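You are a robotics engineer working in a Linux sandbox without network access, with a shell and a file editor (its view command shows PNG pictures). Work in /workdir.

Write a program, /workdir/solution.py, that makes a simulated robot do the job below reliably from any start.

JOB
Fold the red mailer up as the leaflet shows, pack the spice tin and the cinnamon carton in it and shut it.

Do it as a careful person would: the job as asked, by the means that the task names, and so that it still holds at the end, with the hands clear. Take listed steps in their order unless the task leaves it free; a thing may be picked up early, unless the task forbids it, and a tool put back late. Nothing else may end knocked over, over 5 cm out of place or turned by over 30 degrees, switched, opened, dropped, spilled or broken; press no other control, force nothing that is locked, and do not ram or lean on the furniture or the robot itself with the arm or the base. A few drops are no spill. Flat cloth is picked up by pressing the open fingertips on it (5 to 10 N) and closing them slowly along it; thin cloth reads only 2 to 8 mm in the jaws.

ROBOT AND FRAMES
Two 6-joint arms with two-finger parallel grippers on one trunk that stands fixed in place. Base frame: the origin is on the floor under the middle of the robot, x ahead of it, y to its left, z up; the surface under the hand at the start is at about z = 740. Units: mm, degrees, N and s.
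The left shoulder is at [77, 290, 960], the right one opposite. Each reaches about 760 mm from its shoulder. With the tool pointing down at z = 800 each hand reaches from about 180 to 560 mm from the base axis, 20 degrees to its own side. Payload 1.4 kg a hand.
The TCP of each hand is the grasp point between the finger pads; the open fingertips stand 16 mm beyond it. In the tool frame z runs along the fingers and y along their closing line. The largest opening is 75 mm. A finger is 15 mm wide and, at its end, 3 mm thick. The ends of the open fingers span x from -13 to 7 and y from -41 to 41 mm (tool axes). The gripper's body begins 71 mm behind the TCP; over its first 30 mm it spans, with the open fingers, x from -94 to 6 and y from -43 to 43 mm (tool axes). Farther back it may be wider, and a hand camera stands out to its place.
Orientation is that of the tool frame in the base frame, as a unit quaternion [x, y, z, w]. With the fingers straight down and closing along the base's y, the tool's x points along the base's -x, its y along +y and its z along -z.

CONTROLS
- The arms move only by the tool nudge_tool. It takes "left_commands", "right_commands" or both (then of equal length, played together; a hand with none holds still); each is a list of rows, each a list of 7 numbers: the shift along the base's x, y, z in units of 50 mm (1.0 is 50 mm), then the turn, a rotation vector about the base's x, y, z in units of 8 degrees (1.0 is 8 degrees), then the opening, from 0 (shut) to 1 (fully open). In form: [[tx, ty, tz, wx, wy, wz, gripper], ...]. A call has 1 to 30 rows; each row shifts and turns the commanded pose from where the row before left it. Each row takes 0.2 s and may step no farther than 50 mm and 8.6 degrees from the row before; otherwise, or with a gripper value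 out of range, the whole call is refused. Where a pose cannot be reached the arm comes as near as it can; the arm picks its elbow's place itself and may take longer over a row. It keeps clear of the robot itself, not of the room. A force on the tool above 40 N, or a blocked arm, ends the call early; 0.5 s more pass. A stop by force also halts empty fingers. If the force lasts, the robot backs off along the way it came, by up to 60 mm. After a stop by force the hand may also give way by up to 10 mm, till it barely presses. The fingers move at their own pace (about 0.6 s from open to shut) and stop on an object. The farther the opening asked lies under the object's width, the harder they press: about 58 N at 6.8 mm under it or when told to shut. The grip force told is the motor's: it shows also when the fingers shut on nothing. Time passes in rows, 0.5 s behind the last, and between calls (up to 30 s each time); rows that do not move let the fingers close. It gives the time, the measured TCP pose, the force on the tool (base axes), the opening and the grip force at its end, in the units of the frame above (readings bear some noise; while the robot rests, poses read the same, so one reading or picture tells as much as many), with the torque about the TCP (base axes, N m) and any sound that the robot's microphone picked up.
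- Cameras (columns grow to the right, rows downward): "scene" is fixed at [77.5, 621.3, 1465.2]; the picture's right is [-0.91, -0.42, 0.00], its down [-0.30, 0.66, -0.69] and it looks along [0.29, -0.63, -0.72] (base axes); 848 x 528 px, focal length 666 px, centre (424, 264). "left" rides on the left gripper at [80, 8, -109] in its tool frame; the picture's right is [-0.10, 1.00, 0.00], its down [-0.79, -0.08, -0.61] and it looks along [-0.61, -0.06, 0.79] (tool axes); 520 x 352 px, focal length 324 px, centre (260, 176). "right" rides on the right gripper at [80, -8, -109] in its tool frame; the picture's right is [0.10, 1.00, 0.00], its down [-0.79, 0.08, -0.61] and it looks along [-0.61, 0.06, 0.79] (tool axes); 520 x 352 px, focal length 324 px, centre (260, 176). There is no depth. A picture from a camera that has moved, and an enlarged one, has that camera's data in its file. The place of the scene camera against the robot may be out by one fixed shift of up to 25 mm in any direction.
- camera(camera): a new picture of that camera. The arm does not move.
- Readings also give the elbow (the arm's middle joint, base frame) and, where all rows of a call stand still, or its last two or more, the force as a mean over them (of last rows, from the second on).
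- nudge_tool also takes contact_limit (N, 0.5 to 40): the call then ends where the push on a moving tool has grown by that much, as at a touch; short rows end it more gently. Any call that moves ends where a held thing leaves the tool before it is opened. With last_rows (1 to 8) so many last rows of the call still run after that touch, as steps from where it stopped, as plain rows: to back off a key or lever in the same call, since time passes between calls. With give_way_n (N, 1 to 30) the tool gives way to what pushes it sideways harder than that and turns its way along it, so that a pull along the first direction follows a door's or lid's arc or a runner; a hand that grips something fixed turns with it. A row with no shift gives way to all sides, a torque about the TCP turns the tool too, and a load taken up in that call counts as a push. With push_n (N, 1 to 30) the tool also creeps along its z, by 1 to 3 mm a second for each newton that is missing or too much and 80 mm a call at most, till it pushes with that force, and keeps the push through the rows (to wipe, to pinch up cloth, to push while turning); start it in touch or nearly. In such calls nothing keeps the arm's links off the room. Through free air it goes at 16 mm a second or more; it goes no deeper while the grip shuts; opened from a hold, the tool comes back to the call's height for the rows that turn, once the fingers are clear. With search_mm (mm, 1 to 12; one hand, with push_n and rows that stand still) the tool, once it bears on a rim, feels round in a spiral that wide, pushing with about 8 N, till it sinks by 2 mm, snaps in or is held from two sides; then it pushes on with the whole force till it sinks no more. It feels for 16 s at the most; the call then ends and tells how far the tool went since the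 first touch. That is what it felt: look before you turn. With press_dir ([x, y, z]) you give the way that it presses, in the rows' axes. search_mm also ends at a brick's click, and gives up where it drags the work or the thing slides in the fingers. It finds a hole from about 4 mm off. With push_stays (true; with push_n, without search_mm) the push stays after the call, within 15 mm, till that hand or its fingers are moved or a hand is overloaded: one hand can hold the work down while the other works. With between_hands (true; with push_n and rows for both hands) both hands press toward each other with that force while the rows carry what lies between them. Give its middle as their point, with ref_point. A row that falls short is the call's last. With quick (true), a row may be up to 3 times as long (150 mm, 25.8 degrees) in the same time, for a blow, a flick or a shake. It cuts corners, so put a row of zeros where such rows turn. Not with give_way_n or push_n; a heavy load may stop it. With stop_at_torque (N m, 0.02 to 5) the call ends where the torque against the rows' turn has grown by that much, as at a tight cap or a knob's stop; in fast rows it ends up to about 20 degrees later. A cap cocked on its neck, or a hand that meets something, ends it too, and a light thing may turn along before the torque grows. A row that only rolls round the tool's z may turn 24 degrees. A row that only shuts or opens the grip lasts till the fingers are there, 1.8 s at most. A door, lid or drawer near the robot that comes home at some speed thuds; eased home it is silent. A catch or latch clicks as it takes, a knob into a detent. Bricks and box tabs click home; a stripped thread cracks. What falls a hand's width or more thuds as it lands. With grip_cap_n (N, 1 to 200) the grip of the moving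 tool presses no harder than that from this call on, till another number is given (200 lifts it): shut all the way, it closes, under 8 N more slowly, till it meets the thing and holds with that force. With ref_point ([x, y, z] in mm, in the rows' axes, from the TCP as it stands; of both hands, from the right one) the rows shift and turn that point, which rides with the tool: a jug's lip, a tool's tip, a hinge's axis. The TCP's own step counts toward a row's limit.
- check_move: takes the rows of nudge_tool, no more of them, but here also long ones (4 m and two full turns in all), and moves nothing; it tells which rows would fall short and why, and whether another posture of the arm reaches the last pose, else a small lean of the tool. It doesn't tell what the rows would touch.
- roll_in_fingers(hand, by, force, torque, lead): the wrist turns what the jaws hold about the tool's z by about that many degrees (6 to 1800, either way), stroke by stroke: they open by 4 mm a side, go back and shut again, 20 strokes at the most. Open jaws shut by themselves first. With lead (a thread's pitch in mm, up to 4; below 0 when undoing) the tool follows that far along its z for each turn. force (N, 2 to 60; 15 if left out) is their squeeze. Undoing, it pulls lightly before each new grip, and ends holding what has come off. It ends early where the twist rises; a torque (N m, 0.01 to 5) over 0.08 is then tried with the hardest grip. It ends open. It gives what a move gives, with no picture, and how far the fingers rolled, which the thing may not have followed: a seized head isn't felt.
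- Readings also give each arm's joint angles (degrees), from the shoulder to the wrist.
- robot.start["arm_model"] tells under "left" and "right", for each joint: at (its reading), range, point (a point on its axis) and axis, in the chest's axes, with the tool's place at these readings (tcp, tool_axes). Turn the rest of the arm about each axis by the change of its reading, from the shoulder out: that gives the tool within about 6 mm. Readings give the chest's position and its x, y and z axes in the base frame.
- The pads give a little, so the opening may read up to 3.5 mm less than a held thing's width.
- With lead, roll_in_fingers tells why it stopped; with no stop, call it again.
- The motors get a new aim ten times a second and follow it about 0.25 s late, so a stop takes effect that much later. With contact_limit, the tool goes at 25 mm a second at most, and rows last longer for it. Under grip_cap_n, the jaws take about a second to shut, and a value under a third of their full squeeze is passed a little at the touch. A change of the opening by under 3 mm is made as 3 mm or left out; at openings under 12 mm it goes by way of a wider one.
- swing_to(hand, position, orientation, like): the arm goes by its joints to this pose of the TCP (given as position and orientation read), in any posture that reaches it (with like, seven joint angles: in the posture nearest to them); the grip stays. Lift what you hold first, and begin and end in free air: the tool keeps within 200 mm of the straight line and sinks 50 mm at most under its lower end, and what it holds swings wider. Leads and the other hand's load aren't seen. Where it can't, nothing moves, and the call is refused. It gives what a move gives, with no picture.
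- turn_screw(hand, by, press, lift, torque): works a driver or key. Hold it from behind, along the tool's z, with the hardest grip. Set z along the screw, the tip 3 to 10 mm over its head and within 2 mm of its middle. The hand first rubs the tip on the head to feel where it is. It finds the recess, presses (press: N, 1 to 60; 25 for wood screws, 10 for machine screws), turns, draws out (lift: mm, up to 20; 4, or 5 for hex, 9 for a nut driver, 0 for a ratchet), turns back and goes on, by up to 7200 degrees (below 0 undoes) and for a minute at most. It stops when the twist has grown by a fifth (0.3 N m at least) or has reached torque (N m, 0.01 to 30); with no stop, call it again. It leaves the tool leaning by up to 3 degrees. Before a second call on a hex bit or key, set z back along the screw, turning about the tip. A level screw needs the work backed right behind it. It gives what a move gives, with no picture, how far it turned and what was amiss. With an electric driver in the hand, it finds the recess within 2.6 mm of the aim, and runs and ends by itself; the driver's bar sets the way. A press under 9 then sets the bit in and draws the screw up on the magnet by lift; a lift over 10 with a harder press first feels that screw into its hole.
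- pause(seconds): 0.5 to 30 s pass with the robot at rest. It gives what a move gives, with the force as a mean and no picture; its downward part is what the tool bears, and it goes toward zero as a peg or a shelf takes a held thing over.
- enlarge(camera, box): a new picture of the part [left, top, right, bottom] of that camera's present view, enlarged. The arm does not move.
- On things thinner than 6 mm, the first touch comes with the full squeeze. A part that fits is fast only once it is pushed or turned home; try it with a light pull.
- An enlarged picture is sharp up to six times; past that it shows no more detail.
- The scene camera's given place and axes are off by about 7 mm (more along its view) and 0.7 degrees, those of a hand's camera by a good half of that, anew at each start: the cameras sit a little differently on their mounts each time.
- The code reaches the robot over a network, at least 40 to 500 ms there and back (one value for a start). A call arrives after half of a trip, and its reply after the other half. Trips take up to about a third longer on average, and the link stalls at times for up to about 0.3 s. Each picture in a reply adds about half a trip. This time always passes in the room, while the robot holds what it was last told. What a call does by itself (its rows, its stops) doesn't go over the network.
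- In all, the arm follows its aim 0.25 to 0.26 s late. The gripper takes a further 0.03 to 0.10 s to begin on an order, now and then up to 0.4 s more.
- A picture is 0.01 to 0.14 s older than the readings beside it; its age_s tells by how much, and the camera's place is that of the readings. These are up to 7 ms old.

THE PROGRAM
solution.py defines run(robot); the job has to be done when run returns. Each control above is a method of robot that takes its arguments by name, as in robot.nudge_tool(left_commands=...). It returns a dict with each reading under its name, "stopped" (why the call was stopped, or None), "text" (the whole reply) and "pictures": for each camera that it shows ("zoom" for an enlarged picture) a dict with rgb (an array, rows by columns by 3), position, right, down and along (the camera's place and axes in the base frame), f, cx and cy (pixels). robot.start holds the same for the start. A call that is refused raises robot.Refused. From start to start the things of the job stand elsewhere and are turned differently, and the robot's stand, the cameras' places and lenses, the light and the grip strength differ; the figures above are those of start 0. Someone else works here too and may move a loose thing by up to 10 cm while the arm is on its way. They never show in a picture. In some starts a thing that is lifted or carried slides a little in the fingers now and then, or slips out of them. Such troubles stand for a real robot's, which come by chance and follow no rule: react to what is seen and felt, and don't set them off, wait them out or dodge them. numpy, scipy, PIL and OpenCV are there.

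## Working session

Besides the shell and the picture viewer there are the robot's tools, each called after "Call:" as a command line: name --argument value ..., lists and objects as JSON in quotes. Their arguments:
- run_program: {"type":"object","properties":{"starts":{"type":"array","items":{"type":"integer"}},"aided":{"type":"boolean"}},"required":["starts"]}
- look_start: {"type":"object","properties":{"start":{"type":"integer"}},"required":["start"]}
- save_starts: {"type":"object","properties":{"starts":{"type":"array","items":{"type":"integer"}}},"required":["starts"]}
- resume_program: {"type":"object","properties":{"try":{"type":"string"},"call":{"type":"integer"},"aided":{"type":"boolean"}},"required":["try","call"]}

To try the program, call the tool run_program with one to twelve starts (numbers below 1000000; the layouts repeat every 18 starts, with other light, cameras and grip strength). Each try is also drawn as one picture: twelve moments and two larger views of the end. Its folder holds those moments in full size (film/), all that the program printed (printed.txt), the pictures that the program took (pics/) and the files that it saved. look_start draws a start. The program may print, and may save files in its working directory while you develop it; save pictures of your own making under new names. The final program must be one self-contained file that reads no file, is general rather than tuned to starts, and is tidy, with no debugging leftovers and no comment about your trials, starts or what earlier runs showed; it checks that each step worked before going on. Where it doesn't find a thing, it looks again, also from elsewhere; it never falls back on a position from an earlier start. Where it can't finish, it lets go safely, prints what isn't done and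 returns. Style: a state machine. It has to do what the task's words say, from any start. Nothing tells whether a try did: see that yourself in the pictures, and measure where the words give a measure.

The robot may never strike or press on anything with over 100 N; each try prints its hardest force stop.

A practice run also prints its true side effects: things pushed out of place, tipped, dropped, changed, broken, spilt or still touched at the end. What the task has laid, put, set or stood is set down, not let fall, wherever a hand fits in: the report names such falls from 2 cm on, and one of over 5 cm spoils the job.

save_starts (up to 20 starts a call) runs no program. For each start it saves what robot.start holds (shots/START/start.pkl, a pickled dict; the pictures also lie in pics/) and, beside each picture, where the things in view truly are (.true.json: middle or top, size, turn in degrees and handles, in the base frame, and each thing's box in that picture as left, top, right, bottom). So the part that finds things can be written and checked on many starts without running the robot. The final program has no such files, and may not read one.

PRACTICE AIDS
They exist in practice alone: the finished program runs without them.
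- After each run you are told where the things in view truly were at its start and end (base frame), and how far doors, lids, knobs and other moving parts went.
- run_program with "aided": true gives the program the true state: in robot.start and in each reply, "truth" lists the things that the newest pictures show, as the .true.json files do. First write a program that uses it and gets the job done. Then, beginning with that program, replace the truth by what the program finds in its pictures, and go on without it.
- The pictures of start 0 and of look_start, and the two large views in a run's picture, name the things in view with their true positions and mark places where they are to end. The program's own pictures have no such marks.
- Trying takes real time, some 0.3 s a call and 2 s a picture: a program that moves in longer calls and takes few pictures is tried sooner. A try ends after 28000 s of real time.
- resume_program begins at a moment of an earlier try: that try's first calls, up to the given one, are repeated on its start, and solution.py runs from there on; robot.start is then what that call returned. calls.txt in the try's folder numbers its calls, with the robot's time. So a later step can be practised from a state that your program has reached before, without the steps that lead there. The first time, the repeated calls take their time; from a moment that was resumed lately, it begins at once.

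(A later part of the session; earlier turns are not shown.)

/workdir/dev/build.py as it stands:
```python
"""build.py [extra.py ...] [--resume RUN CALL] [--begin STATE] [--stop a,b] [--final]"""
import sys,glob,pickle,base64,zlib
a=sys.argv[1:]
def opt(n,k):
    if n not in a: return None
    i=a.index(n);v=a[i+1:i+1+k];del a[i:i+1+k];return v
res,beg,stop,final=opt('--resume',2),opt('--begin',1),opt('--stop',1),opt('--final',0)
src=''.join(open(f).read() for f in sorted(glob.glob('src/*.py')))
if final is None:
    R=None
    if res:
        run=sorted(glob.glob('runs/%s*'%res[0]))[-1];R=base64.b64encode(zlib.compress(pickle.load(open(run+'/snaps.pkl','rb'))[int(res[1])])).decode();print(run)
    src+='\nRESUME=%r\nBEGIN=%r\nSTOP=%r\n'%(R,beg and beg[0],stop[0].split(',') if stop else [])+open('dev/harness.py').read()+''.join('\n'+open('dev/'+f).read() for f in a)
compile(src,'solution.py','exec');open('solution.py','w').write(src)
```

```bash
cd /workdir; cat src/e_job.py
```

```text
# ---------------------------------------------------------------- the job

STEPS = {
    "survey": "find the mailer",
    "clear_way": "clear the way to the bench",
    "lay_blank": "lay the blank within reach",
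    "prise_wing": "prise the blank off the table",
    "raise_back": "raise the back wall",
    "centre": "bring the mailer to the bench",
    "bend_back": "bend the back wall upright",
    "crease_back": "crease the back wall",
    "lean_back": "ease the lid back",
    "raise_front": "raise the front wall",
    "right_ears": "fold the right ears in",
    "left_ears": "fold the left ears in",
    "left_wall": "lock the left wall",
    "right_wall": "lock the right wall",
    "pack_tin": "pack the spice tin",
    "pack_carton": "pack the cinnamon carton",
    "pack_tight": "leave a gap for the tuck flap",
    "fold_tuck": "fold the tuck flap",
    "right_wing": "fold the lid's right wing",
    "left_wing": "fold the lid's left wing",
    "lower_lid": "lower the lid",
    "tuck_in": "tuck the flap in",
    "press_lid": "press the lid shut",
}
TRIES = 12


class Job(Hands):
    """The state machine. A state does one of the STEPS and checks it; it gives the next state where that is out of turn."""

    def __init__(self, robot):
        super().__init__(robot)
        self.state, self.visits = "survey", dict.fromkeys(STEPS, 0)
        self.worker, self.near_edge, self.far_edge = "left", None, None
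        self.creased = self.snagged = False

    @property
    def bench(self):
        """Where the mailer is first drawn to, far enough out for its flat front wall to lie on the table."""
        return vec(np.clip(self.near_edge + 130, 400, 415), 0, 0)

    # ------------------------------------------------------------ making room

    def survey(self):
        for view in self.overview():
            self.belief.sight_fingertips(view)
        self.belief.expect_place((380, 0, 0), 40, 10)
        self.find_mailer()
        xs = np.hstack([solid[0, :, 0] for solid in folded_slabs(self.belief.box, {})])
        self.near_edge, self.far_edge = xs.min(), xs.max()

    def blank_place(self):
        """Where the flat blank is to lie: moved no more than it has to be, and hardly beyond the edges of where it lay."""
        place = self.belief.place
        if handiness(place) > 0:
            return place
        options = [vec(x, place[1] + shift, place[2] * share) for x in np.arange(self.far_edge - 280, self.near_edge + 34, -15)
                   for shift in (0, -30, 30, -60, 60) for share in (1, 0.75, 0.5, 0.25, 0)]
        return easiest(sorted(options, key=lambda option: np.linalg.norm((option - place) * (1, 1.6, 2))), handiness, 7)

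    def sweep(self):
        """The ground that the blank and the fingers pass over on the way to the bench: rectangles by pose, middle and half size."""
        blank_place, body, flaps = self.blank_place(), ((-6, 0), (118, 150)), ((0, 0), (60, 233))
        lid, fingers = ((185, 0), (40, 123)), ((0, 0), (60, 258))
        stages = ((np.linspace(self.belief.place, blank_place, 4), (body, flaps, lid)),
                  (np.linspace(blank_place, self.bench, 5), (body, flaps)), ((self.bench, BENCH), (body, fingers)))
        return [(laid(stop), *part) for stops, parts in stages for stop in stops for part in parts]

    def parking(self, ware, hand, place, lean, sweep):
        """The nearest free place on the table where this hand can set a pack down and take it up again."""
        others = [seen for name, seen in self.last_seen.items() if name != ware.name]

        def ease(spot):
            u, v = apply(inv(self.belief.box), ware.solid(spot)[0])[:, :2].T
            free = min(ware.clearance(spot, sweep) - 35, abs(v).min() - 205, *[np.hypot(*(spot - other)[:2]) - 120 for other in others])
            return min(free, room(hand, laid(spot) @ grasp(lean)), room(hand, laid(spot, 45) @ grasp(lean))) if free > 0 else free

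        spots = [vec(x, SIGN[hand] * y, heading)
                 for x in np.arange(max(self.near_edge + 60, 260), max(place[0], 520) + 1, 20)
                 for y in np.arange(max(abs(place[1]), 400), 240, -20)
                 for heading in (place[2], place[2] - 30, place[2] + 30, place[2] - 60, place[2] + 60)]
        return easiest(sorted(spots, key=lambda spot: np.linalg.norm(spot - place)), ease)

    def clear_way(self):
        """Moves the tin and the carton aside where they lie in the way of the folding."""
        sweep = self.sweep()
        for ware in WARES:
            place, hand = self.find(ware)
            if ware.clearance(place, sweep) < 25:
                place, hand = self.fetch(ware)
                place, lean, _ = self.grip_for(hand, place)
                spot = self.parking(ware, hand, place, lean, sweep)
                self.take(hand, ware, laid(place) @ grasp(lean))
                self.carry(self.rig.path(hand).to(laid(spot, 16) @ grasp(lean), step=20))
                self.set_down(laid(spot) @ grasp(lean), 20)
                require(ware.clearance(self.find(ware)[0], sweep) > 10, f"the {ware.name} is still in the way")
            self.rig.run(self.stand_by(hand))

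    def hover(self):
        self.rig.run(*[self.swing(hand, self.at(hand, tip_at((-10, 130, 150), self.unturned(hand) @ edge_hand(15)))) for hand in HANDS])

    def drag(self, goal):
        """Both hands press on small flat panels, far apart, and drag the mailer. It trails, so they go a little farther."""
        rig, spots, paths = self.rig, {}, []
        for hand in HANDS:
            points = [(190, 112), (0, 131)] if SIGN[hand] * self.belief.place[2] > 0 and self.angle("back") < 5 else [(0, 131)]
            options = [standing(*point, self.unturned(hand) @ edge_hand(14, forward)) for point in points for forward in (0, 15, -12)]
            spots[hand] = easiest(options, lambda T: self.room(hand, T, raised(T, 70)))
        self.hover()
        rig.run(*[self.press(hand, spots[hand], 11) for hand in HANDS])
        for hand in HANDS:
            touch = raised(rig.row[hand][0], -rig.lag(hand)[2])
            shift = apply(laid(goal) @ inv(self.belief.box) @ touch, TIP) - apply(touch, TIP)
            paths.append(rig.path(hand).to(touch, push=down(7.5)))
            for share in np.linspace(0, 1, 22):
                paths[-1].to(pose(share * (shift + 14 * unit(shift))) @ touch, push=down(7.5) + 3.5 * unit(shift))
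        rig.run(*[path.stay(0.6) for path in paths])
        rig.run(*[self.rise(hand, 90) for hand in HANDS])
        self.belief.expect_place(goal, 30, 10)

    def lay_blank(self):
        if handiness(self.belief.place) > 0 or self.visits["lay_blank"] > 4:
            return None
        self.drag(self.blank_place())
        self.find_mailer()
        return "lay_blank"

    # ------------------------------------------------------------ the back wall

    def prise_wing(self):
        self.worker, tip_back, _ = wing_reach(self.belief.place)
        self.hover()
        self.prise(self.worker, self.worker + " wing", vec(190, 143.3, 0), Y, -X, tip_back, 40)

    def raise_back(self):
        """The lower open finger slides under the raised wing and swings the lid and the back wall up."""
        rig, hand, holder = self.rig, self.worker, OTHER[self.worker]
        fan = next((f for f in (0, 10, 20, 30, 40) if self.room(hand, tip_at((195, 100, 32), flat_hand(54, 0, f))) > 12), 48)

        def scoop(angle, v, z=0):
            rotation = rot(Y, -0.35 * angle) @ flat_hand(54, 0, fan * (1 - angle / 130))
            return tip_at((HALF_DEPTH + 133 * cos(angle), v, z + 133 * sin(angle)), rotation, finger(rotation, -Z))

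        rig.run(self.go(hand, scoop(0, 156, 70), scoop(0, 156, 15), grip=OPEN),
                self.press(holder, standing(-25, 55, self.unturned(holder) @ edge_hand(28)), 14))
        rig.run(self.go(hand, scoop(0, 154, 3), step=5).to(self.at(hand, scoop(0, 130, 3)), self.at(hand, scoop(0, 102, 6)), step=8))
        rig.run(self.go(hand, scoop(8, 96), scoop(18, 90), scoop(30, 85), step=12))
        rig.run(self.go(hand, *[scoop(angle, 85) for angle in (45, 60, 72, 84, 94)], step=30).stay(1.5))
        rig.run(self.go(hand, *[scoop(angle, 85) for angle in (76, 56, 36)], scoop(36, 170)))
        rig.run(self.rise(holder, 60), self.go(hand, tip_at((90, 190, 150), flat_hand(40, 20))))
        self.look_over(shift=12, back=(45, 0, 72), lid=(5, -8, 32), **{hand + " wing": (20, 0, 60)})
        return None if self.angle("back") > 28 else "prise_wing"

    def centre(self):
        """Draws the mailer to where both hands can work on it."""
        if self.is_at(self.bench, 14, 4) or (self.visits["centre"] > 2 and self.is_at(self.bench, 24, 7)):
            return "raise_front" if self.creased else None
        self.drag(self.bench)
        self.look_over(shift=30, back=(self.angle("back"), 24, 92))
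        return "centre"

    def behind_lid(self, angle, v=58, radius=None, lean=54):
        """The pose with a fingertip behind the lid, or the back wall, that stands at this angle."""
        radius = radius or np.interp(angle, (30, 70, 100, 135), (110, 125, 125, 90))
        rotation = flat_hand(lean, np.interp(angle, (self.angle("back") - 18, 135), (15, 0)))
        return self.at(self.worker, tip_at((HALF_DEPTH + radius * cos(angle), v, radius * sin(angle)), rotation))

    def swing_lid(self, pin, last):
        """While the other hand pins the blank at this pose, a fingertip swings the lid and the back wall to this angle."""
        rig, hand, first = self.rig, self.worker, self.angle("back") - 18
        rig.run(self.go(hand, tip_at((50, 190, 140), flat_hand(30, 15)), grip=SHUT).to(self.behind_lid(first, 175)),
                self.press(OTHER[hand], pin, 22, grip=OPEN))
        path = rig.path(hand)
        for angle in np.linspace(first, last, 7):
            newtons = np.interp(angle, (20, 60, 135), (1, 3.5, 6))
            path.to(self.behind_lid(angle), step=24, push=self.towards(hand, newtons * upright_by(angle) - 1.5 * Y))
        self.braced(path)

    def leave_lid(self, way_out, back):
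        hand = self.worker
        self.braced(self.rig.path(hand).to(*way_out, step=20))
        self.rig.run(self.rise(OTHER[hand], 60), self.go(hand, tip_at((60, 210, 130), flat_hand(40, 15))))
        self.look_over(shift=12, back=(back, 0, 100), lid=(5, -8, 32), **{hand + " wing": (25, 0, 60)},
                       **{side + " back ear": (-8, -40, 8) for side in HANDS})

    def bend_back(self):
        if self.angle("back") < 52:
            self.swing_lid(standing(-30, 60, edge_hand(32, 14)), 112)
            self.rig.wait(3)
            self.leave_lid([self.behind_lid(angle, v) for angle, v in ((90, 58), (68, 58), (46, 58), (46, 185))], 60)
        return None if self.angle("back") > 45 else "centre"

    def crease_back(self):
        """Presses the back wall far over the floor: the side walls only roll over its ears once it stays upright by itself."""
        if not self.is_at(self.bench, 25, 8):
            return "centre"
        rig, hand, behind = self.rig, self.worker, self.behind_lid
        self.swing_lid(standing(-8, 188, edge_hand(38)), 135)
        self.braced(rig.path(hand).to(behind(133, 72, 52, 56), step=10, push=down(5)).stay(0.4)
                    .to(behind(150, 72, 56, 56), push=self.towards(hand, 24 * vec(-0.15, 0, -1))))
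        rig.wait(8)
        self.braced(rig.path(hand).to(behind(140, 72, 53, 56), push=down(6)))
        self.leave_lid([behind(angle, 78, 50, 62) for angle in (115, 92, 66)] + [behind(62, 185, 56, 62)], 85)
        return None if self.angle("back") > np.interp(self.visits["crease_back"], (3, 6), (86, 78)) else "crease_back"

    def lean_back(self):
        """Straightens the raised wing and eases the lid back, both out of the way of the work on the walls."""
        rig, hand, holder = self.rig, self.worker, OTHER[self.worker]
        self.take_wing(hand, self.press(holder, standing(-20, 188, edge_hand(38)), 14, grip=OPEN))
        leant = tip_at((122, 108, 118), edge_hand(55, 8))
        rig.run(self.go(hand, self.wing_hold(95, -10), step=15).stay(0.6).stay(0.6, grip=OPEN).to(self.at(hand, leant), step=20)
                .stay(0.4).to(self.at(hand, pose(-30 * X) @ leant), step=20))
        self.leave_wing(hand, pose(-30 * X) @ leant)
        rig.run(self.rise(holder, 60))
        self.look_over(back=(72, 56, 100), **{hand + " wing": (0, -24, 40)})
        self.creased = True
        return None if self.angle(hand + " wing") < 14 or self.visits["lean_back"] > 2 else "lean_back"

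    # ------------------------------------------------------------ the front wall, the ears and the side walls

    def scoop_front(self, hand, holder):
        """One open finger slides under the prised front wall and swings it up, while the other hand pins the floor."""
        self.rig.run(self.press(holder, standing(-15, 58, edge_hand(40)), 24))
        self.prise(hand, "front", vec(-124, 60, 0), -X, Y, 20, 28)
        rotation = easiest([edge_hand(25, forward) for forward in (42, 36, 30)],
                           lambda R: self.room(hand, tip_at((-134, 58, 5), R, finger(R, -X))))

        def behind(angle, radius):
            return tip_at((-HALF_DEPTH - radius * cos(angle), 58, radius * sin(angle)), rotation, finger(rotation, -X))

        path = self.go(hand, raised(behind(4, 74), 50), raised(behind(4, 74), 10)).to(self.at(hand, behind(4, 72)), step=5)
        path.to(self.at(hand, behind(5, 56)), step=8)
        for angle in (18, 35, 52, 70, 84, 96):
            path.to(self.at(hand, behind(angle, np.interp(angle, (18, 60), (53, 48)))), step=6,
                    push=self.towards(hand, min(4 + angle / 9, 9) * vec(sin(angle), 0, cos(angle))))
        self.braced(path.stay(1.6))
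        self.braced(self.go(hand, behind(70, 50), behind(45, 52), front_hold(70, 28), grip=66, step=12))
        self.rig.run(self.rise(holder, 90))

    def raise_front(self):
        rig, hand, other = self.rig, "left", "right"
        if self.angle("front") < 40:
            if not self.is_at(self.bench, 28, 9):
                return "centre"
            self.scoop_front(hand, other)
            self.belief.expect_angle("front", 70, 5)
        else:
            rig.run(self.go(hand, self.lookout(hand), raised(front_hold(self.angle("front")), 70), grip=66))
        rig.run(self.go(hand, front_hold(self.angle("front")), push=down(4)).stay(1.0, grip=SHUT))
        require(self.has_card(hand), "the front wall is not in the jaws")
        rig.run(self.go(hand, front_hold(92), front_hold(104), push=down(5)),
                self.go(other, backed(raised(front_hold(86), 70), 60), self.lookout(other)))
        rig.wait(3)
        self.belief.expect_place(BENCH, 8, 3)
        self.belief.expect_angle("front", 86, 0.5)
        rig.run(self.go(hand, front_hold(86), push=down(3), step=10).to(self.at(hand, front_hold(86)), push=down(18)))
        self.holder = hand
        self.inspect([other], 8, back=(72, 20, 96))

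    def fold_ears(self, hand):
< truncated lines 266-449 >
...CARD + gap + max(rig.lag(hand)[2], 0) + ware.width / 2 * sin(clear_of_lid(depth))), 5)
        self.set_in.add(ware.name)
        rig.run(rig.path(hand).to(holding(0, 110, 30), self.at(hand, self.lookout(hand))))

    def slide(self, hand, start, shift, newtons):
        """Shut fingertips come down at a point in the mailer and move level from there, pressing down with this force."""
        def tip(u, v, z):
            return self.at(hand, tip_at((u, SIGN[hand] * v, z), edge_hand(14, clear_of_lid(u))))

        rig, end = self.rig, start + (*shift, 0)
        rig.run(rig.path(hand).to(tip(0, SIGN[hand] * 30, 120), tip(*start[:2], 45), grip=SHUT).to(tip(*start), step=8, push=down(newtons))
                .to(tip(*end), step=4, push=down(newtons) + self.belief.box[:3, :2] @ unit(shift) * (0.5 + 0.7 * newtons)).stay(0.4))
        rig.run(rig.path(hand).to(tip(*end[:2], 45), step=12).to(tip(0, SIGN[hand] * 30, 120), self.at(hand, self.lookout(hand))))

    def pack(self, ware, front, back):
        """Sets a pack in, then moves it until it lies between front and back and leaves room for the lid's wings."""
        self.square_up()
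        place, hand = self.fetch(ware)
        (least, most), (u, v, heading) = self.extent(ware, place), self.in_mailer(place)
        graspable = u > -8 and abs(heading - 90) < 35
        if not self.is_inside(place) or (graspable and ware.name not in self.set_in):
            self.put_in(hand, ware, place)
            return self.state
        shift = np.maximum((front, -74) - least, 0) - np.maximum(most - (back, 74), 0)
        if (abs(shift) < (3.5, 6)).all() or self.visits[self.state] > 5:
            return None
        if shift[0] < 0 and abs(shift[1]) < 6 and most[0] < 36:
            self.slide(hand, vec(most[0] + 13, v, 12), (shift[0] - 13, 0), 0)
        else:
            self.slide(hand, vec(u, v, CARD + Ware.THICK), shift + 3 * unit(shift), 4)
        return self.state

    def pack_tin(self):
        return self.pack(TIN, -62, 2)

    def pack_carton(self):
        return self.pack(CARTON, 2, 62)

    def pack_tight(self):
        return self.pack(TIN, -43, 30)

    # ------------------------------------------------------------ the lid

    def turning_over(self):
        return tip_at((10, 225, 165), flat_hand(25))

    def fold_tuck(self):
        """One hand pinches the upright lid while a fingertip of the other bends the tuck flap over."""
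        rig, hand, holder = self.rig, "right", "left"
        hold, crease = tip_at((HALF_DEPTH, 58, 132), overhand(60)), vec(HALF_DEPTH, 25, HEIGHT + LID + CARD / 2)

        def jaws(tip, opening, forward=0):
            rotation = edge_hand(55, forward)
            return tip_at(tip, rotation, finger(rotation, -X, opening))

        def given():
            return rig.tool(holder) @ inv(self.at(holder, hold))

        self.square_up()
        self.look_at_lid(lid=(0, -20, 20))
        rig.run(self.go(holder, self.turning_over(), backed(hold, 105), grip=50), self.go(hand, jaws(crease + (35, 130, 46), 0), grip=SHUT))
        rig.run(self.go(holder, hold, step=25).stay(1.0, grip=SHUT))
        require(self.has_card(holder), "the lid is not in the jaws")
        rig.run(self.go(hand, jaws(crease + (35, 0, 46), 0), jaws(crease + (12, 0, 46), 0, 5), step=20))
        angle, newtons = 0, 5
        for _ in range(18):
            goal = min(angle + 20, 102)
            tip = crease + np.interp(goal, (20, 70), (45, 37)) * upright_by(goal) + 3 * upright_by(goal - 90)
            opening = max(HALF_DEPTH + 8 - tip[0], 0)
            T = self.at(hand, jaws(tip, opening, np.interp(goal, (20, 70), (5, -12))))
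            self.braced(rig.path(hand).to(given() @ T, step=8, grip=opening, push=self.towards(hand, newtons * upright_by(goal + 90))))
            u, _, z = apply(inv(given() @ self.belief.box) @ rig.tool(hand), finger(T[:3, :3], -X, rig.width(hand))) - crease
            angle, before = (np.degrees(np.arctan2(-u, z)) + 90) % 360 - 86, angle
            newtons = np.clip(newtons + (14 - (angle - before)) / 8, 3, 11)
            if angle > 92 or not 20 < np.hypot(u, z) < 62:
                break
        free = jaws(crease + (-30, 0, 60), opening, -5)
        self.braced(rig.path(hand).to(given() @ self.at(hand, free), step=12).to(self.at(hand, backed(free, 110))))
        rig.run(rig.path(holder).stay(0.6, grip=50).to(*[self.at(holder, T) for T in (backed(hold, 105), self.turning_over())]))
        self.look_at_lid(tuck=(50, 0, 100), lid=(0, -20, 20))
        return None if self.angle("tuck") > 30 else "fold_tuck"

    def fold_wing(self, hand):
        """One finger carries the wing round to the lid's front while the other stays behind the lid."""
        rig = self.rig

        def jaws(u, v, opening):
            rotation = overhand(55)
            return tip_at((u, v, 116), rotation, finger(rotation, -X, opening))

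        self.square_up()
        rig.run(*[self.go(side, self.lookout(side), grip=OPEN) for side in HANDS])
        self.hold_front(OTHER[hand], 90)
        self.inspect([hand], 5, lid=(0, -12, 12))
        start = jaws(HALF_DEPTH + 30, 125, 0)
        path = self.go(hand, self.turning_over(), backed(start, 70), start, grip=SHUT)
        for angle in (0, 25, 50, 75, 100, 125, 145, 160):
            radius = np.interp(angle, (25, 60, 100, 140), (38, 35, 35, 42))
            u, v = vec(HALF_DEPTH, 87) + radius * vec(-sin(angle), cos(angle)) + 4 * vec(cos(angle), sin(angle))
            u, opening = (u, HALF_DEPTH + np.interp(angle, (0, 50, 100, 145), (8, 18, 18, 8)) - u) if angle < 160 else (48, 14)
            path.to(self.at(hand, jaws(u, v, opening)), step=10, grip=opening,
                    push=self.towards(hand, -4 * sin(min(angle * 2, 90)) * (angle < 140) * vec(cos(angle), sin(angle), 0)))
            if angle in (25, 75, 125, 160):
                rig.run(path, grip_cap_n=25)
                path = rig.path(hand)
        rig.wait(SETTING_TIME)
        free = jaws(HALF_DEPTH + 6 - OPEN, 50, OPEN)
        rig.run(self.go(hand, free, grip=OPEN, step=9).to(*[self.at(hand, T) for T in (backed(free, 120), self.turning_over())]), grip_cap_n=200)
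        self.release_front()
        self.look_at_lid(lid=(0, -20, 20), **{hand + " wing": (96, 0, 120)})
        return None if self.angle(hand + " wing") > 80 else hand + "_wing"

    def right_wing(self):
        return self.fold_wing("right")

    def left_wing(self):
        return self.fold_wing("left")

    def lower_lid(self):
        """The fold between lid and tuck flap goes deep into the open jaws, which bear down on it and bend the lid over."""
        rig, hand, first = self.rig, "left", self.angle("lid")

        def cradle(lid, gap=1, back=0):
            rotation = edge_hand(35, lid)
            return tip_at(on_lid(lid, LID + CARD / 2, 55, CARD / 2 + gap), rotation, finger(rotation, X) * Y + (6, 0, back - 71))

        if first < 10:
            self.square_up()
        rig.run(self.go(hand, raised(cradle(first, 11, 125), 10), cradle(first, 11, 125), grip=OPEN))
        rig.run(self.go(hand, cradle(first, 11, 20), step=15).to(self.at(hand, cradle(first, 3)), step=8, push=down(3)))
        for lid, newtons in ((first, 12), (12, 12), (24, 10), (36, 7), (48, 5)):
            rig.run(self.go(hand, cradle(max(lid, first)), step=8, turn=4, push=down(newtons)))
        rig.run(self.go(hand, cradle(44), push=down(2)).to(self.at(hand, cradle(26, 6, 5)), turn=4).to(self.at(hand, cradle(26, 8, 125)), step=25))
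        self.look_at_lid(lid=(22, -8, 64), tuck=(54, 28, 100))
        return None if self.angle("lid") > 10 else "lower_lid"

    def lid_press(self, lid, forward=-8, opening=OPEN):
        """The pose in which the rear one of the open fingers lies on the lid."""
        rotation = edge_hand(35, forward)
        return tip_at(on_lid(lid, 82, -5), rotation, finger(rotation, X, opening) + 4 * X)

    def bear_on_lid(self, hand):
        """Presses the lid right down, and holds it there while its crease sets."""
        rig = self.rig
        rig.run(self.go(hand, self.lid_press(86), step=2.5, push=down(5)).to(self.at(hand, self.lid_press(90)), step=0.8, push=down(12)))
        rig.wait(SETTING_TIME)
        rig.run(self.go(hand, self.lid_press(84), self.lid_press(76), step=3).to(self.at(hand, raised(self.lid_press(70), 60))))

    def straddle(self, lid, tuck):
        """The pose that has one fingertip on the lid and one on the tuck flap, both as far from the fold, and its opening."""
        radius = np.interp(tuck, (85, 115), (39, 33))
        opening = 2 * radius * cos(tuck / 2) + CARD * sin(tuck / 2)
        tip = on_lid(lid, LID, -8, 0) + radius * upright_by(lid + tuck) + CARD / 2 * upright_by(lid + tuck - 90)
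        rotations = [edge_hand(35, np.clip(lid + tuck / 2 - 95, least, 42)) for least in (-15, -8, -1, 6)]
        poses = [tip_at(tip, rotation, finger(rotation, -X, opening) + 4 * X) for rotation in rotations]
        return easiest(poses, lambda T: self.room("left", raised(T, 50)), 5), min(opening, OPEN)

    def tuck_in(self):
        """The jaws straddle the fold and squeeze the tuck flap inward, then bring the lid down; a finger backs the box."""
        rig, hand, holder = self.rig, "left", "right"
        backing = [tip_at(point, flat_hand(67)) for point in ((60, 205, 102), (95, 150, 42), (80, 2, 42))]
        rig.run(self.go(holder, self.lookout(holder), *backing, grip=SHUT).to(self.at(holder, pose(-18 * X) @ backing[-1]), step=5),
                self.go(hand, LID_VIEW, grip=OPEN))
        self.inspect([hand], 12, lid=(self.angle("lid"), -8, 64), tuck=(self.angle("tuck"), 28, 100))
        first, rest, backstop = self.angle("lid"), self.angle("tuck"), rig.tool(holder)[:3, 3]

        def given():
            return pose((rig.tool(holder)[:3, 3] - backstop) * X)

        def follow(lid, tuck, extra):
            T, opening = self.straddle(lid, tuck)
            inward = -min((tuck - rest) / 9, 6.5) * self.towards(hand, upright_by(lid + 5))
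            self.braced(rig.path(hand).to(given() @ self.at(hand, T), step=6, turn=4, grip=opening, push=inward + extra))

        def lid_under_finger():
            tool = inv(given() @ self.belief.box) @ rig.tool(hand)
            u, _, z = apply(tool, finger(tool[:3, :3], X, rig.width(hand)) + 4 * X) - on_lid(0, 0, 0)
            return np.degrees(np.arctan2(-u, z))

        start, opening = self.straddle(first, rest)
        rig.run(self.go(hand, raised(start, 50), grip=min(opening + 12, OPEN)).to(self.at(hand, raised(start, 8)), step=12))
        extra, newtons = np.zeros(3), 1
        for stage in np.maximum([(0, 0), (32, 62), (38, 72), (40, 84), (41, 96), (42, 107), (44, 117)], (first, rest)):
            extra = 0.6 * extra
            for _ in range(4):
                follow(*stage, extra)
                if np.linalg.norm(rig.lag(hand)) < 3.5:
                    break
                extra = np.clip(extra + 0.2 * rig.lag(hand), -4, 4)
        for lid in np.maximum((52, 60, 68), first):
            for _ in range(5):
                follow(lid, 117, extra + down(newtons))
                short = lid - lid_under_finger()
                newtons = np.clip(newtons + short / 3, 0, 11)
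                if short < 3:
                    break
        self.belief.expect_place(self.belief.place + given()[:3, 3], 5, 2)
        path = rig.path(hand)
        for lid, forward, opening in ((71, 24, 46), (74, 14, 60), (77, 2, OPEN)):
            path.to(self.at(hand, self.lid_press(lid, forward, opening)), step=5, turn=4, grip=opening, push=down(5))
        self.braced(path)
        self.bear_on_lid(hand)
        rig.run(self.go(holder, *backing[::-1]))
        self.look_at_lid(lid=(88, 20, 92), tuck=(90, 48, 120))
        return None if self.angle("lid") > 62 else "tuck_in"

    def press_lid(self):
        """Presses the lid down again for as long as it does not stay shut."""
        hand, first = nearer_hand(self.belief.place), self.angle("lid")
        if first >= 85.5 and self.visits["press_lid"] > 1:
            return None
        self.rig.run(self.go(hand, *[raised(self.lid_press(min(first, 84)), height) for height in (50, 8)], grip=OPEN))
        self.bear_on_lid(hand)
        self.look_at_lid(lid=(90, 20, 92))
        return "press_lid" if self.angle("lid") > 62 else "tuck_in"

    # ------------------------------------------------------------ the machine

    def clear_hands(self):
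        try:
            self.put_back()
        except Snag as snag:
            print("Could not put the pack back:", snag)
        for hand in sorted(HANDS, key=lambda side: side == self.holder):
            self.let_go(hand)
        self.holder = self.load = None

    def recover(self):
        """Takes the hands away and measures anew where the mailer is and how far its loose panels are folded."""
        done = list(STEPS).index
        stage, loose = done(self.state), {}
        if done("prise_wing") <= stage <= done("lean_back"):
            loose.update({"back": (0, 100), "lid": (-8, 32), self.worker + " wing": (-24, 60)})
        if done("raise_front") <= stage <= done("left_wall"):
            loose.update({"front": (0, 96), "back": (12, 96)})
        if self.state in ("left_wall", "right_wall"):
            loose.update({self.state.replace("_wall", " " + name): (0, 92) for name in ("outer", "top", "inner")})
        if done("fold_tuck") <= stage:
            loose.update({"lid": (-20, 92), "tuck": (0, 120)})
        self.clear_hands()
        self.find_mailer(**{crease: (self.angle(crease), *span) for crease, span in loose.items()})
        if self.angle("back") < 28 and not self.creased:
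            return "clear_way" if stage else "survey"
        if self.state == "tuck_in" and self.angle("lid") > 62:
            return "press_lid"
        return "centre" if self.state == "raise_back" else self.state

    def step(self):
        """Runs the present state, or first recovers from a snag in it, and gives the next; None when the job is done."""
        later = iter(list(STEPS)[list(STEPS).index(self.state) + 1:])
        try:
            following = self.recover() if self.snagged else getattr(self, self.state)() or next(later, None)
            self.snagged = False
            return following
        except (Snag, self.rig.robot.Refused) as snag:
            print(f"Could not {STEPS[self.state]}: {snag}")
            self.snagged = True
            return self.state

    def work(self):
        try:
            while self.state:
                self.visits[self.state] += 1
                require(self.visits[self.state] <= TRIES, f"too many tries to {STEPS[self.state]}")
                self.state = self.step()
            print("The mailer is folded, packed and shut.")
        except (Snag, self.rig.robot.Refused) as snag:
            self.clear_hands()
            print(f"Stopped: {snag}. Not done:", ", ".join(list(STEPS.values())[list(STEPS).index(self.state):]))


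def run(robot):
    Job(robot).work()
```

```bash
cd /workdir; python3 dev/build.py && head -c 600 solution.py && sed -n 262,452p src/e_job.py
```

```text
import copy
import re

import cv2
import numpy as np
from scipy.optimize import least_squares
from scipy.spatial.transform import Rotation

# ---------------------------------------------------------------- geometry (mm, degrees)

X, Y, Z = np.eye(3)
TABLE = 740.0
HANDS = ("left", "right")
SIGN = {"left": 1, "right": -1}
OTHER = {"left": "right", "right": "left"}


def vec(*values):
    return np.array(values, float)


def unit(v):
    return np.asarray(v, float) / np.linalg.norm(v)


def sin(degrees):
    return np.sin(np.radians(degrees))


def cos(degrees):
    return np.cos(np.radians(degr        self.holder = hand
        self.inspect([other], 8, back=(72, 20, 96))

    def fold_ears(self, hand):
        """A fingertip bends both ears of one side well past square."""
        rig = self.rig
        self.hold_front(OTHER[hand])
        if self.angle("back") < 52:
            self.prop_back(hand, 3)
        for wall, end in (("front", -1), ("back", 1)):
            def behind(angle, radius=43, gap=4):
                sway = np.interp(angle, (20, 60, 100, 130), (4, 1, 2, 10)) if wall == "back" else 0
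                height = np.interp(angle, (10, 60), (17, 32)) if wall == "back" else 31
                swing = np.interp(angle, (10, 120), (10, 42) if wall == "back" else (0, 18))
                hinge, radius = vec(end * HALF_DEPTH + sway, 95, height), radius - 5 * (angle > 110)
                return tip_at(hinge + radius * vec(-end * sin(angle), cos(angle), 0) + gap * vec(end * cos(angle), sin(angle), 0),
                              flat_hand(57, swing))

            start = behind(0, 40, 36 if wall == "front" else 50)
            path = self.go(hand, pose((0, 60, 30)) @ start, grip=SHUT).to(self.at(hand, start), step=30)
            for angle in (10, 35, 60, 80, 100, 122, 145):
                path.to(self.at(hand, behind(angle)), step=14, push=self.towards(hand, -3 * vec(end * cos(angle), sin(angle), 0)))
            rig.run(path)
            rig.wait(SETTING_TIME)
            blocked = np.linalg.norm(rig.lag(hand)) > 18
            rig.run(self.go(hand, behind(115), behind(85), behind(65, 44, 20), tip_at((end * 10, 185, 50), flat_hand(57, 10))))
            require(not blocked, f"the {hand} {wall} ear does not give")
        ears = [f"{hand} {wall} ear" for wall in ("front", "back")]
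        rig.run(self.go(hand, self.lookout(hand)))
        self.inspect([hand], back=(72, 20, 96), **dict.fromkeys(ears, (88, 0, 100)))
        return None if min(map(self.angle, ears)) > 50 else hand + "_ears"

    def right_ears(self):
        return self.fold_ears("right")

    def left_ears(self):
        return self.fold_ears("left")

    def prop_back(self, hand, newtons):
        """Pushes the back wall upright."""
        def behind(u, v=85):
            return self.at(hand, tip_at((u, v, 35), flat_hand(67, 2)))

        rig, start = self.rig, np.interp(self.angle("back"), (24, 36, 56), (185, 140, 104))
        rig.run(rig.path(hand).to(raised(behind(60, 205), 50), behind(start, 170), behind(start), grip=SHUT))
        rig.run(rig.path(hand).to(behind(62), step=12, push=self.towards(hand, -newtons * X)).stay(2)
                .to(behind(95), behind(90, 185), raised(behind(30, 205), 40), self.at(hand, self.lookout(hand))))
        self.inspect([hand], back=(84, 20, 96))

    def lift_flap(self, hand):
        """The other hand tips the mailer, so that a finger gets under the flat side flap and can swing it up."""
        rig, holder = self.rig, OTHER[hand]
        held, before, sideways = rig.row[holder][0], rig.lag(holder), self.belief.box[:3, 1]
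        tilted = about(self.at(holder, pose((0, HALF_WIDTH, 0)))[:3, 3], SIGN[hand] * self.belief.box[:3, 0], 10) @ held
        rig.run(rig.path(holder).to(held, push=down(3)).to(tilted, turn=3, push=down(3)),
                self.go(hand, astride(246, 110, 45), astride(246, 30, 45), grip=SHUT).to(self.at(hand, astride(244, 12, 45)), step=10))
        rig.run(self.go(hand, astride(203, 12, 48), step=12))
        rig.run(rig.path(holder).to(held, turn=3, push=down(3)).to(held, push=down(18)))
        self.belief.expect_place(self.belief.place + sideways * (sideways @ (before - rig.lag(holder))), 3, 1)
        path = rig.path(hand)
        for angle, opening in ((15, 0), (30, 0), (45, 0), (62, 58), (78, 58), (92, 58)):
            path.to(self.at(hand, astride(HALF_WIDTH + 105 * cos(angle), 105 * sin(angle), 50, opening)), step=12, grip=opening,
                    push=self.towards(hand, 2.5 * vec(0, -sin(angle), cos(angle))))
        rig.run(path)

    def catch_flap(self, hand):
        """Takes a side flap that stands curled between the open jaws and pushes its outer wall upright."""
        path = self.go(hand, astride(175, 150, 55, OPEN), astride(170, 94, 55, OPEN), grip=OPEN)
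        path.to(self.at(hand, astride(95, 94, 55, OPEN)), step=15)
        self.rig.run(path.to(self.at(hand, astride(60, 101, 55, OPEN)), step=8, push=self.towards(hand, -3 * Y)))

    def roll_wall(self, hand, curl):
        """One finger rolls the flap over the ears while the other keeps the outer wall upright, and levers its tabs home."""
        rig = self.rig

        def jaws(*where):
            return self.at(hand, astride(*where))

        path = rig.path(hand)
        for roll, lean, opening, newtons in ((22, 56, 58, 4), (45, 56, 59, 5), (68, 46, 59, 5), (90, 32, 57, 4), (106, 25, 53, 4),
                                             (122, 17, 46, 4), (137, 9, 38, 3), (152, 2, 29, 2), (163, 2, 20, 0), (172, 5, 13, 0)):
            v, z = vec(95, 66) + 44 * vec(-sin(roll), cos(roll)) + 4 * vec(cos(roll), sin(roll))
            if curl < 60 or roll > 60:
                push = -newtons * (roll > curl - 15) * vec(0, cos(min(roll, 90)), sin(min(roll, 90)))
                path.to(jaws(v, z, lean, opening), step=6, turn=4, grip=opening, push=self.towards(hand, push))
            if roll in (45, 90, 122, 152):
                rig.run(path)
                path = rig.path(hand)
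        rig.run(path.to(jaws(90, 25, 7, 9), turn=3, grip=SHUT).stay(1.2))
        if rig.width(hand) > 13:
            rig.run(rig.path(hand).to(jaws(90, 27, 13, 9), turn=3).stay(0.8))
        rig.run(rig.path(hand).to(jaws(91, 26, 0, 9), turn=3, push=down(12)), grip_cap_n=32)
        for lean in (-7, -14, -20):
            rig.run(rig.path(hand).to(jaws(91, 26, lean, 9 - 0.4 * lean), turn=3, push=down(12)).stay(0.4))
        rig.run(rig.path(hand).to(jaws(91, 28, -20, 17), grip=36).stay(0.6).to(jaws(79, 30, 0, 36), turn=4)
                .to(jaws(78, 110, 0, 36), step=30), grip_cap_n=200)

    def seat_wall(self, hand):
        """Presses on the top of a side wall, to push its tabs right into their slots."""
        self.rig.run(self.press(hand, tip_at((8, 94, HEIGHT + CARD), edge_hand(-1, 14)), 20).stay(0.6))
        self.rig.run(self.rise(hand, 60))

    def wall_stands(self, hand):
        """Looks along a side wall, which springs outward unless its tabs hold it."""
        creases = [f"{hand} {name}" for name in ("outer", "top", "inner")]
        self.rig.run(self.go(hand, tip_at((-50, 125, 150), flat_hand(0, 0, 10)), grip=OPEN))
        view = self.rig.look(hand)
        for crease in 2 * creases:
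            self.belief.scan_angle([view], crease, np.arange(0, 93, 4.0))
        if self.angle(hand + " outer") < 72:
            self.measure([view], 8, {})
            return False
        for crease in creases + [hand + " front ear", hand + " back ear"]:
            self.belief.expect_angle(crease, 90, 0.3)
        return True

    def lock_wall(self, hand):
        self.hold_front(OTHER[hand])
        clicks, tries = self.rig.clicks, self.visits[self.state]
        if hand == "left" or tries > 1:
            self.prop_back(hand, 6)
        if tries == 1 or not self.wall_stands(hand):
            curl = self.angle(hand + " top") + self.angle(hand + " inner")
            if curl < 60:
                self.lift_flap(hand)
            else:
                self.catch_flap(hand)
            self.roll_wall(hand, curl)
            for crease in ("outer", "top", "inner"):
                self.belief.expect_angle(f"{hand} {crease}", 90 if self.rig.clicks > clicks else 50, 5)
            if not self.wall_stands(hand):
                return self.state
        self.seat_wall(hand)
        return None if self.rig.clicks > clicks or tries > 3 else self.state

    def left_wall(self):
        return self.lock_wall("left")

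    def right_wall(self):
        if self.lock_wall("right"):
            return "right_wall"
        self.release_front()
        self.belief.expect_angle("front", 90, 1)
        self.belief.expect_angle("back", 89, 1)
        self.look_over()
        return None

    def square_up(self):
        """Draws the open box back to the bench by its front wall, where it has been pushed away."""
        if not self.is_at(BENCH, 24, 6):
            self.rig.run(*[self.swing(hand, self.at(hand, self.lookout(hand)), grip=OPEN) for hand in HANDS])
            self.hold_front(nearer_hand(self.belief.place), 90)
            self.release_front()
            self.look_over(shift=12)

    # ------------------------------------------------------------ packing

    def extent(self, ware, place):
        """The least and the greatest u and v that a pack takes up in the mailer."""
        corners = apply(inv(self.belief.box), ware.solid(place)[0])[:, :2]
        return corners.min(0), corners.max(0)

    def put_in(self, hand, ware, place):
        """Takes a pack, from the table or from a wrong place in the mailer, and sets it down on the floor.

        The tin goes to the middle. The carton goes behind it, and is let go before the front finger wedges the tin forward.
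        """
        rig, other = self.rig, OTHER[hand]
        depth, gap = (3, 0) if ware is TIN else (42, 10)

        def holding(u, z, v=4):
            return self.at(hand, pose((u, v, z), rot(Y, -clear_of_lid(u)) @ rot(Z, -90)) @ grasp(lean))

        if self.is_inside(place):
            lean, (u, _, heading) = 14, self.in_mailer(place)
            flat = laid((*place[:2], self.belief.place[2] + heading - 180 * (hand == "left")), CARD + 2) @ grasp(lean)
            rig.run(rig.path(hand).to(holding(0, 105, 30), grip=ware.width + 14))
            self.take(hand, ware, about(flat[:3, 3], self.belief.box[:3, 1], -clear_of_lid(u)) @ flat, ware.width + 14)
        else:
            place, lean, _ = self.grip_for(hand, place)
            rig.run(self.swing(other, self.at(other, self.lookout(other)), grip=OPEN))
            self.inspect([other], 8)
            rig.run(self.go(other, pose(60 * Y) @ self.lookout(other)))
            self.take(hand, ware, laid(place) @ grasp(lean))
            self.carry(self.swing(hand, holding(-20, 24, 250), step=25))
            self.carry(rig.path(hand).to(holding(-10, 92, 190), holding(0, 92), step=30))
        self.carry(rig.path(hand).to(holding(0.8 * depth, 50), holding(depth, 22 + gap), step=10))
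        self.set_down(holding(depth, CARD + gap + max(rig.lag(hand)[2], 0) + ware.width / 2 * sin(clear_of_lid(depth))), 5)
        self.set_in.add(ware.name)
        rig.run(rig.path(hand).to(holding(0, 110, 30), self.at(hand, self.lookout(hand))))
```

Call:
run_program --starts '[72,73,74,75,77,78,79,83,84,86,87,89]' --aided true

```text
start 72: the program ran to its end; ended at 240 s after 122 calls; force stops 0; side effects: parcel lid is still touched; picture: runs/087_start72/film.png
truly, at the start (base frame, mm): red mailer middle [329.0, -13.0, 741.0], turned -80.0 degrees; spice tin middle [394.0, 370.0, 750.0], turned -121.0 degrees; red mailer inside top [333.0, -12.0, 743.0], turned -80.0 degrees; cinnamon carton middle [460.0, -387.0, 750.0], turned -71.0 degrees; red mailer left outer wall middle [307.0, 116.0, 741.0], turned to -0.0 degrees (shut 90.0, open 0.0); red mailer left wall top middle [301.0, 152.0, 741.0], turned to 0.0 degrees (shut 90.0, open 0.0); red mailer left inner wall middle [295.0, 186.0, 741.0], turned to 0.0 degrees (shut 90.0, open 0.0); red mailer left back ear middle [398.0, 122.0, 741.0], turned to 0.0 degrees (shut 90.0, open 0.0); red mailer left front ear middle [220.0, 92.0, 741.0], turned to -0.0 degrees (shut 90.0, open 0.0); red mailer right front ear middle [260.0, -148.0, 741.0], turned to -0.0 degrees (shut 90.0, open 0.0); red mailer right outer wall middle [351.0, -142.0, 741.0], turned to -0.0 degrees (shut 90.0, open 0.0); red mailer right wall top middle [357.0, -177.0, 741.0], turned to 0.0 degrees (shut 90.0, open 0.0); red mailer right inner wall middle [363.0, -212.0, 741.0], turned to 0.0 degrees (shut 90.0, open 0.0); red mailer back wall middle [420.0, 2.0, 741.0], turned to -0.0 degrees (shut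 90.0, open 0.0); red mailer front wall middle [239.0, -28.0, 741.0], turned to 0.0 degrees (shut 90.0, open 0.0); red mailer left lid wing middle [490.0, 127.0, 741.0], turned to 0.0 degrees (shut 90.0, open 0.0)
truly, at the end (base frame, mm): red mailer middle [358.0, -24.0, 744.0], turned -95.0 degrees; spice tin middle [394.0, 370.0, 750.0], turned -121.0 degrees; red mailer inside top [362.0, -25.0, 746.0], turned -95.0 degrees; cinnamon carton middle [460.0, -387.0, 750.0], turned -71.0 degrees; red mailer right lid wing middle [513.0, -151.0, 796.0], turned to 0.1 degrees (shut 90.0, open 0.0); red mailer lid middle [523.0, -40.0, 796.0], turned to -27.4 degrees (shut 90.0, open 0.0); red mailer tuck flap middle [606.0, -48.0, 814.0], turned to 0.2 degrees (shut 90.0, open 0.0); red mailer right back ear middle [430.0, -153.0, 761.0], turned to -0.9 degrees (shut 90.0, open 0.0); red mailer back wall middle [442.0, -32.0, 763.0], turned to 42.6 degrees (shut 90.0, open 0.0); red mailer left outer wall middle [371.0, 106.0, 744.0], turned to 0.0 degrees (shut 90.0, open 0.0); red mailer left wall top middle [374.0, 142.0, 744.0], turned to 0.2 degrees (shut 90.0, open 0.0); red mailer left back ear middle [452.0, 89.0, 762.0], turned to 0.2 degrees (shut 90.0, open 0.0); red mailer left inner wall middle [377.0, 177.0, 745.0], turned to -0.0 degrees (shut 90.0, open 0.0); red mailer left front ear middle [280.0, 105.0, 750.0], turned to 0.0 degrees (shut 90.0, open 0.0); red mailer left lid wing middle [531.0, 69.0, 806.0], turned to 25.6 degrees (shut 90.0, open 0.0); red mailer right outer wall middle [346.0, -155.0, 744.0], turned to 0.0 degrees (shut 90.0, open 0.0)
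truly, parts that move: red mailer left outer wall turns from 90 (shut) to 0 (open) degrees: -0 at the start, -0 to 0.7 on the way, 0 at the end; red mailer left wall top turns from 90 (shut) to 0 (open) degrees: 0 at the start, 0 to 0.3 on the way, 0.2 at the end; red mailer left inner wall turns from 90 (shut) to 0 (open) degrees: 0 at the start, 0 to 0 on the way, -0 at the end; red mailer left back ear turns from 90 (shut) to 0 (open) degrees: 0 at the start, 0 to 0.2 on the way, 0.2 at the end; red mailer left front ear turns from 90 (shut) to 0 (open) degrees: -0 at the start, -0 to 0.1 on the way, 0 at the end; red mailer right front ear turns from 90 (shut) to 0 (open) degrees: -0 at the start, -0 to 2.5 on the way, 1.2 at the end; red mailer right outer wall turns from 90 (shut) to 0 (open) degrees: -0 at the start, -0 to 2.9 on the way, 0 at the end; red mailer right wall top turns from 90 (shut) to 0 (open) degrees: 0 at the start, 0 to 0.2 on the way, 0.2 at the end
@64 Could not bend the back wall upright: the left hand cannot reach [599. 172. 774.]
@89 Could not prise the blank off the table: the mailer is not where it should be
@100 Could not prise the blank off the table: the mailer is not where it should be
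@111 Could not prise the blank off the table: the mailer is not where it should be
@122 Could not prise the blank off the table: the mailer is not where it should be
again {'clear_way': 2, 'lay_blank': 3, 'prise_wing': 9, 'centre': 3, 'bend_back': 3}

start 73: the program ran to its end; ended at 877 s after 392 calls; force stops 0; side effects: none; picture: runs/087_start73/film.png
truly, at the start (base frame, mm): red mailer middle [302.0, -53.0, 741.0], turned -106.0 degrees; spice tin middle [483.0, 158.0, 750.0], turned -15.0 degrees; red mailer inside top [306.0, -55.0, 743.0], turned -106.0 degrees; cinnamon carton middle [423.0, -343.0, 750.0], turned -88.0 degrees; red mailer right back ear middle [355.0, -195.0, 741.0], turned to 0.0 degrees (shut 90.0, open 0.0); red mailer right wall top middle [256.0, -214.0, 741.0], turned to 0.0 degrees (shut 90.0, open 0.0); red mailer right outer wall middle [266.0, -179.0, 741.0], turned to -0.0 degrees (shut 90.0, open 0.0); red mailer right inner wall middle [246.0, -248.0, 741.0], turned to 0.0 degrees (shut 90.0, open 0.0); red mailer right lid wing middle [446.0, -211.0, 741.0], turned to 0.0 degrees (shut 90.0, open 0.0); red mailer right front ear middle [182.0, -145.0, 741.0], turned to -0.0 degrees (shut 90.0, open 0.0); red mailer back wall middle [390.0, -79.0, 741.0], turned to -0.0 degrees (shut 90.0, open 0.0); red mailer lid middle [477.0, -104.0, 741.0], turned to -0.0 degrees (shut 90.0, open 0.0); red mailer front wall middle [215.0, -28.0, 741.0], turned to 0.0 degrees (shut 90.0, open 0.0); red mailer left inner wall middle [358.0, 141.0, 741.0], turned to 0.0 degrees (shut 90.0, open 0.0); red mailer tuck flap middle [559.0, -128.0, 741.0], turned to -0.0 degrees (shut 90.0, open 0.0); red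 mailer left wall top middle [349.0, 107.0, 741.0], turned to 0.0 degrees (shut 90.0, open 0.0)
truly, at the end (base frame, mm): red mailer middle [403.0, -18.0, 741.0], turned -92.0 degrees; red mailer left wall top middle [407.0, 77.0, 807.0], turned to 89.7 degrees (shut 90.0, open 0.0); red mailer right wall top middle [399.0, -113.0, 806.0], turned to 90.5 degrees (shut 90.0, open 0.0); red mailer left lid wing middle [407.0, 65.0, 780.0], turned to 98.6 degrees (shut 90.0, open 0.0); red mailer left outer wall middle [407.0, 80.0, 774.0], turned to 89.6 degrees (shut 90.0, open 0.0); red mailer left inner wall middle [406.0, 73.0, 775.0], turned to 89.7 degrees (shut 90.0, open 0.0); red mailer right lid wing middle [401.0, -103.0, 780.0], turned to 95.5 degrees (shut 90.0, open 0.0); red mailer right outer wall middle [399.0, -117.0, 774.0], turned to 89.6 degrees (shut 90.0, open 0.0); red mailer right inner wall middle [400.0, -109.0, 774.0], turned to 88.8 degrees (shut 90.0, open 0.0); red mailer lid middle [404.0, -18.0, 804.0], turned to 91.5 degrees (shut 90.0, open 0.0); red mailer back wall middle [461.0, -20.0, 774.0], turned to 90.8 degrees (shut 90.0, open 0.0); red mailer tuck flap middle [347.0, -16.0, 773.0], turned to 88.1 degrees (shut 90.0, open 0.0); red mailer front wall middle [344.0, -16.0, 774.0], turned to 89.4 degrees (shut 90.0, open 0.0); leaflet middle [729.0, -88.0, 873.0], turned -91.0 degrees
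truly, parts that move: red mailer right back ear turns from 90 (shut) to 0 (open) degrees: 0 at the start, -32.5 to 156 on the way, 89.5 at the end; red mailer right wall top turns from 90 (shut) to 0 (open) degrees: 0 at the start, 0 to 99.5 on the way, 90.5 at the end; red mailer right outer wall turns from 90 (shut) to 0 (open) degrees: -0 at the start, -0 to 90.4 on the way, 89.6 at the end; red mailer right inner wall turns from 90 (shut) to 0 (open) degrees: 0 at the start, -0.1 to 105.1 on the way, 88.8 at the end; red mailer right lid wing turns from 90 (shut) to 0 (open) degrees: 0 at the start, 0 to 165.2 on the way, 95.5 at the end; red mailer right front ear turns from 90 (shut) to 0 (open) degrees: -0 at the start, -0 to 157.6 on the way, 89.5 at the end; red mailer back wall turns from 90 (shut) to 0 (open) degrees: -0 at the start, -0.1 to 149.9 on the way, 90.8 at the end; red mailer lid turns from 90 (shut) to 0 (open) degrees: -0 at the start, -9.9 to 91.5 on the way, 91.5 at the end
@392 The mailer is folded, packed and shut.
again {'centre': 3, 'crease_back': 2, 'pack_tight': 3, 'left_wing': 2}

start 74: the program ran to its end; ended at 1087 s after 484 calls; force stops 0; side effects: none; picture: runs/087_start74/film.png
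truly, at the start (base frame, mm): red mailer middle [276.0, 40.0, 741.0], turned -69.0 degrees; spice tin middle [394.0, 361.0, 750.0], turned -165.0 degrees; red mailer inside top [280.0, 42.0, 743.0], turned -69.0 degrees; cinnamon carton middle [405.0, -292.0, 750.0], turned 107.0 degrees; red mailer right outer wall middle [323.0, -82.0, 741.0], turned to -0.0 degrees (shut 90.0, open 0.0); red mailer right wall top middle [336.0, -115.0, 741.0], turned to 0.0 degrees (shut 90.0, open 0.0); red mailer left back ear middle [317.0, 186.0, 741.0], turned to 0.0 degrees (shut 90.0, open 0.0); red mailer left lid wing middle [406.0, 209.0, 741.0], turned to 0.0 degrees (shut 90.0, open 0.0); red mailer right inner wall middle [349.0, -148.0, 741.0], turned to 0.0 degrees (shut 90.0, open 0.0); red mailer right back ear middle [404.0, -40.0, 741.0], turned to 0.0 degrees (shut 90.0, open 0.0); red mailer right front ear middle [235.0, -105.0, 741.0], turned to -0.0 degrees (shut 90.0, open 0.0); red mailer back wall middle [362.0, 73.0, 741.0], turned to -0.0 degrees (shut 90.0, open 0.0); red mailer lid middle [446.0, 105.0, 741.0], turned to -0.0 degrees (shut 90.0, open 0.0); red mailer left outer wall middle [229.0, 163.0, 741.0], turned to -0.0 degrees (shut 90.0, open 0.0); red mailer left wall top middle [216.0, 196.0, 741.0], turned to 0.0 degrees (shut 90.0, open 0.0); red mailer front wall middle [191.0, 8.0, 741.0], turned to 0.0 degrees (shut 90.0, open 0.0)
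truly, at the end (base frame, mm): spice tin middle [342.0, 30.0, 753.0], turned 82.0 degrees; red mailer left wall top middle [362.0, 89.0, 807.0], turned to 88.4 degrees (shut 90.0, open 0.0); red mailer right wall top middle [342.0, -100.0, 807.0], turned to 89.7 degrees (shut 90.0, open 0.0); red mailer left lid wing middle [358.0, 79.0, 790.0], turned to 95.2 degrees (shut 90.0, open 0.0); red mailer right lid wing middle [340.0, -90.0, 790.0], turned to 94.3 degrees (shut 90.0, open 0.0); red mailer left outer wall middle [362.0, 92.0, 774.0], turned to 89.6 degrees (shut 90.0, open 0.0); red mailer right outer wall middle [342.0, -104.0, 774.0], turned to 89.6 degrees (shut 90.0, open 0.0); red mailer lid middle [353.0, -6.0, 814.0], turned to 81.5 degrees (shut 90.0, open 0.0); red mailer tuck flap middle [296.0, 0.0, 793.0], turned to 97.0 degrees (shut 90.0, open 0.0); red mailer back wall middle [410.0, -12.0, 774.0], turned to 90.8 degrees (shut 90.0, open 0.0); red mailer front wall middle [293.0, 0.0, 774.0], turned to 89.5 degrees (shut 90.0, open 0.0); leaflet middle [731.0, 50.0, 873.0], turned -90.0 degrees
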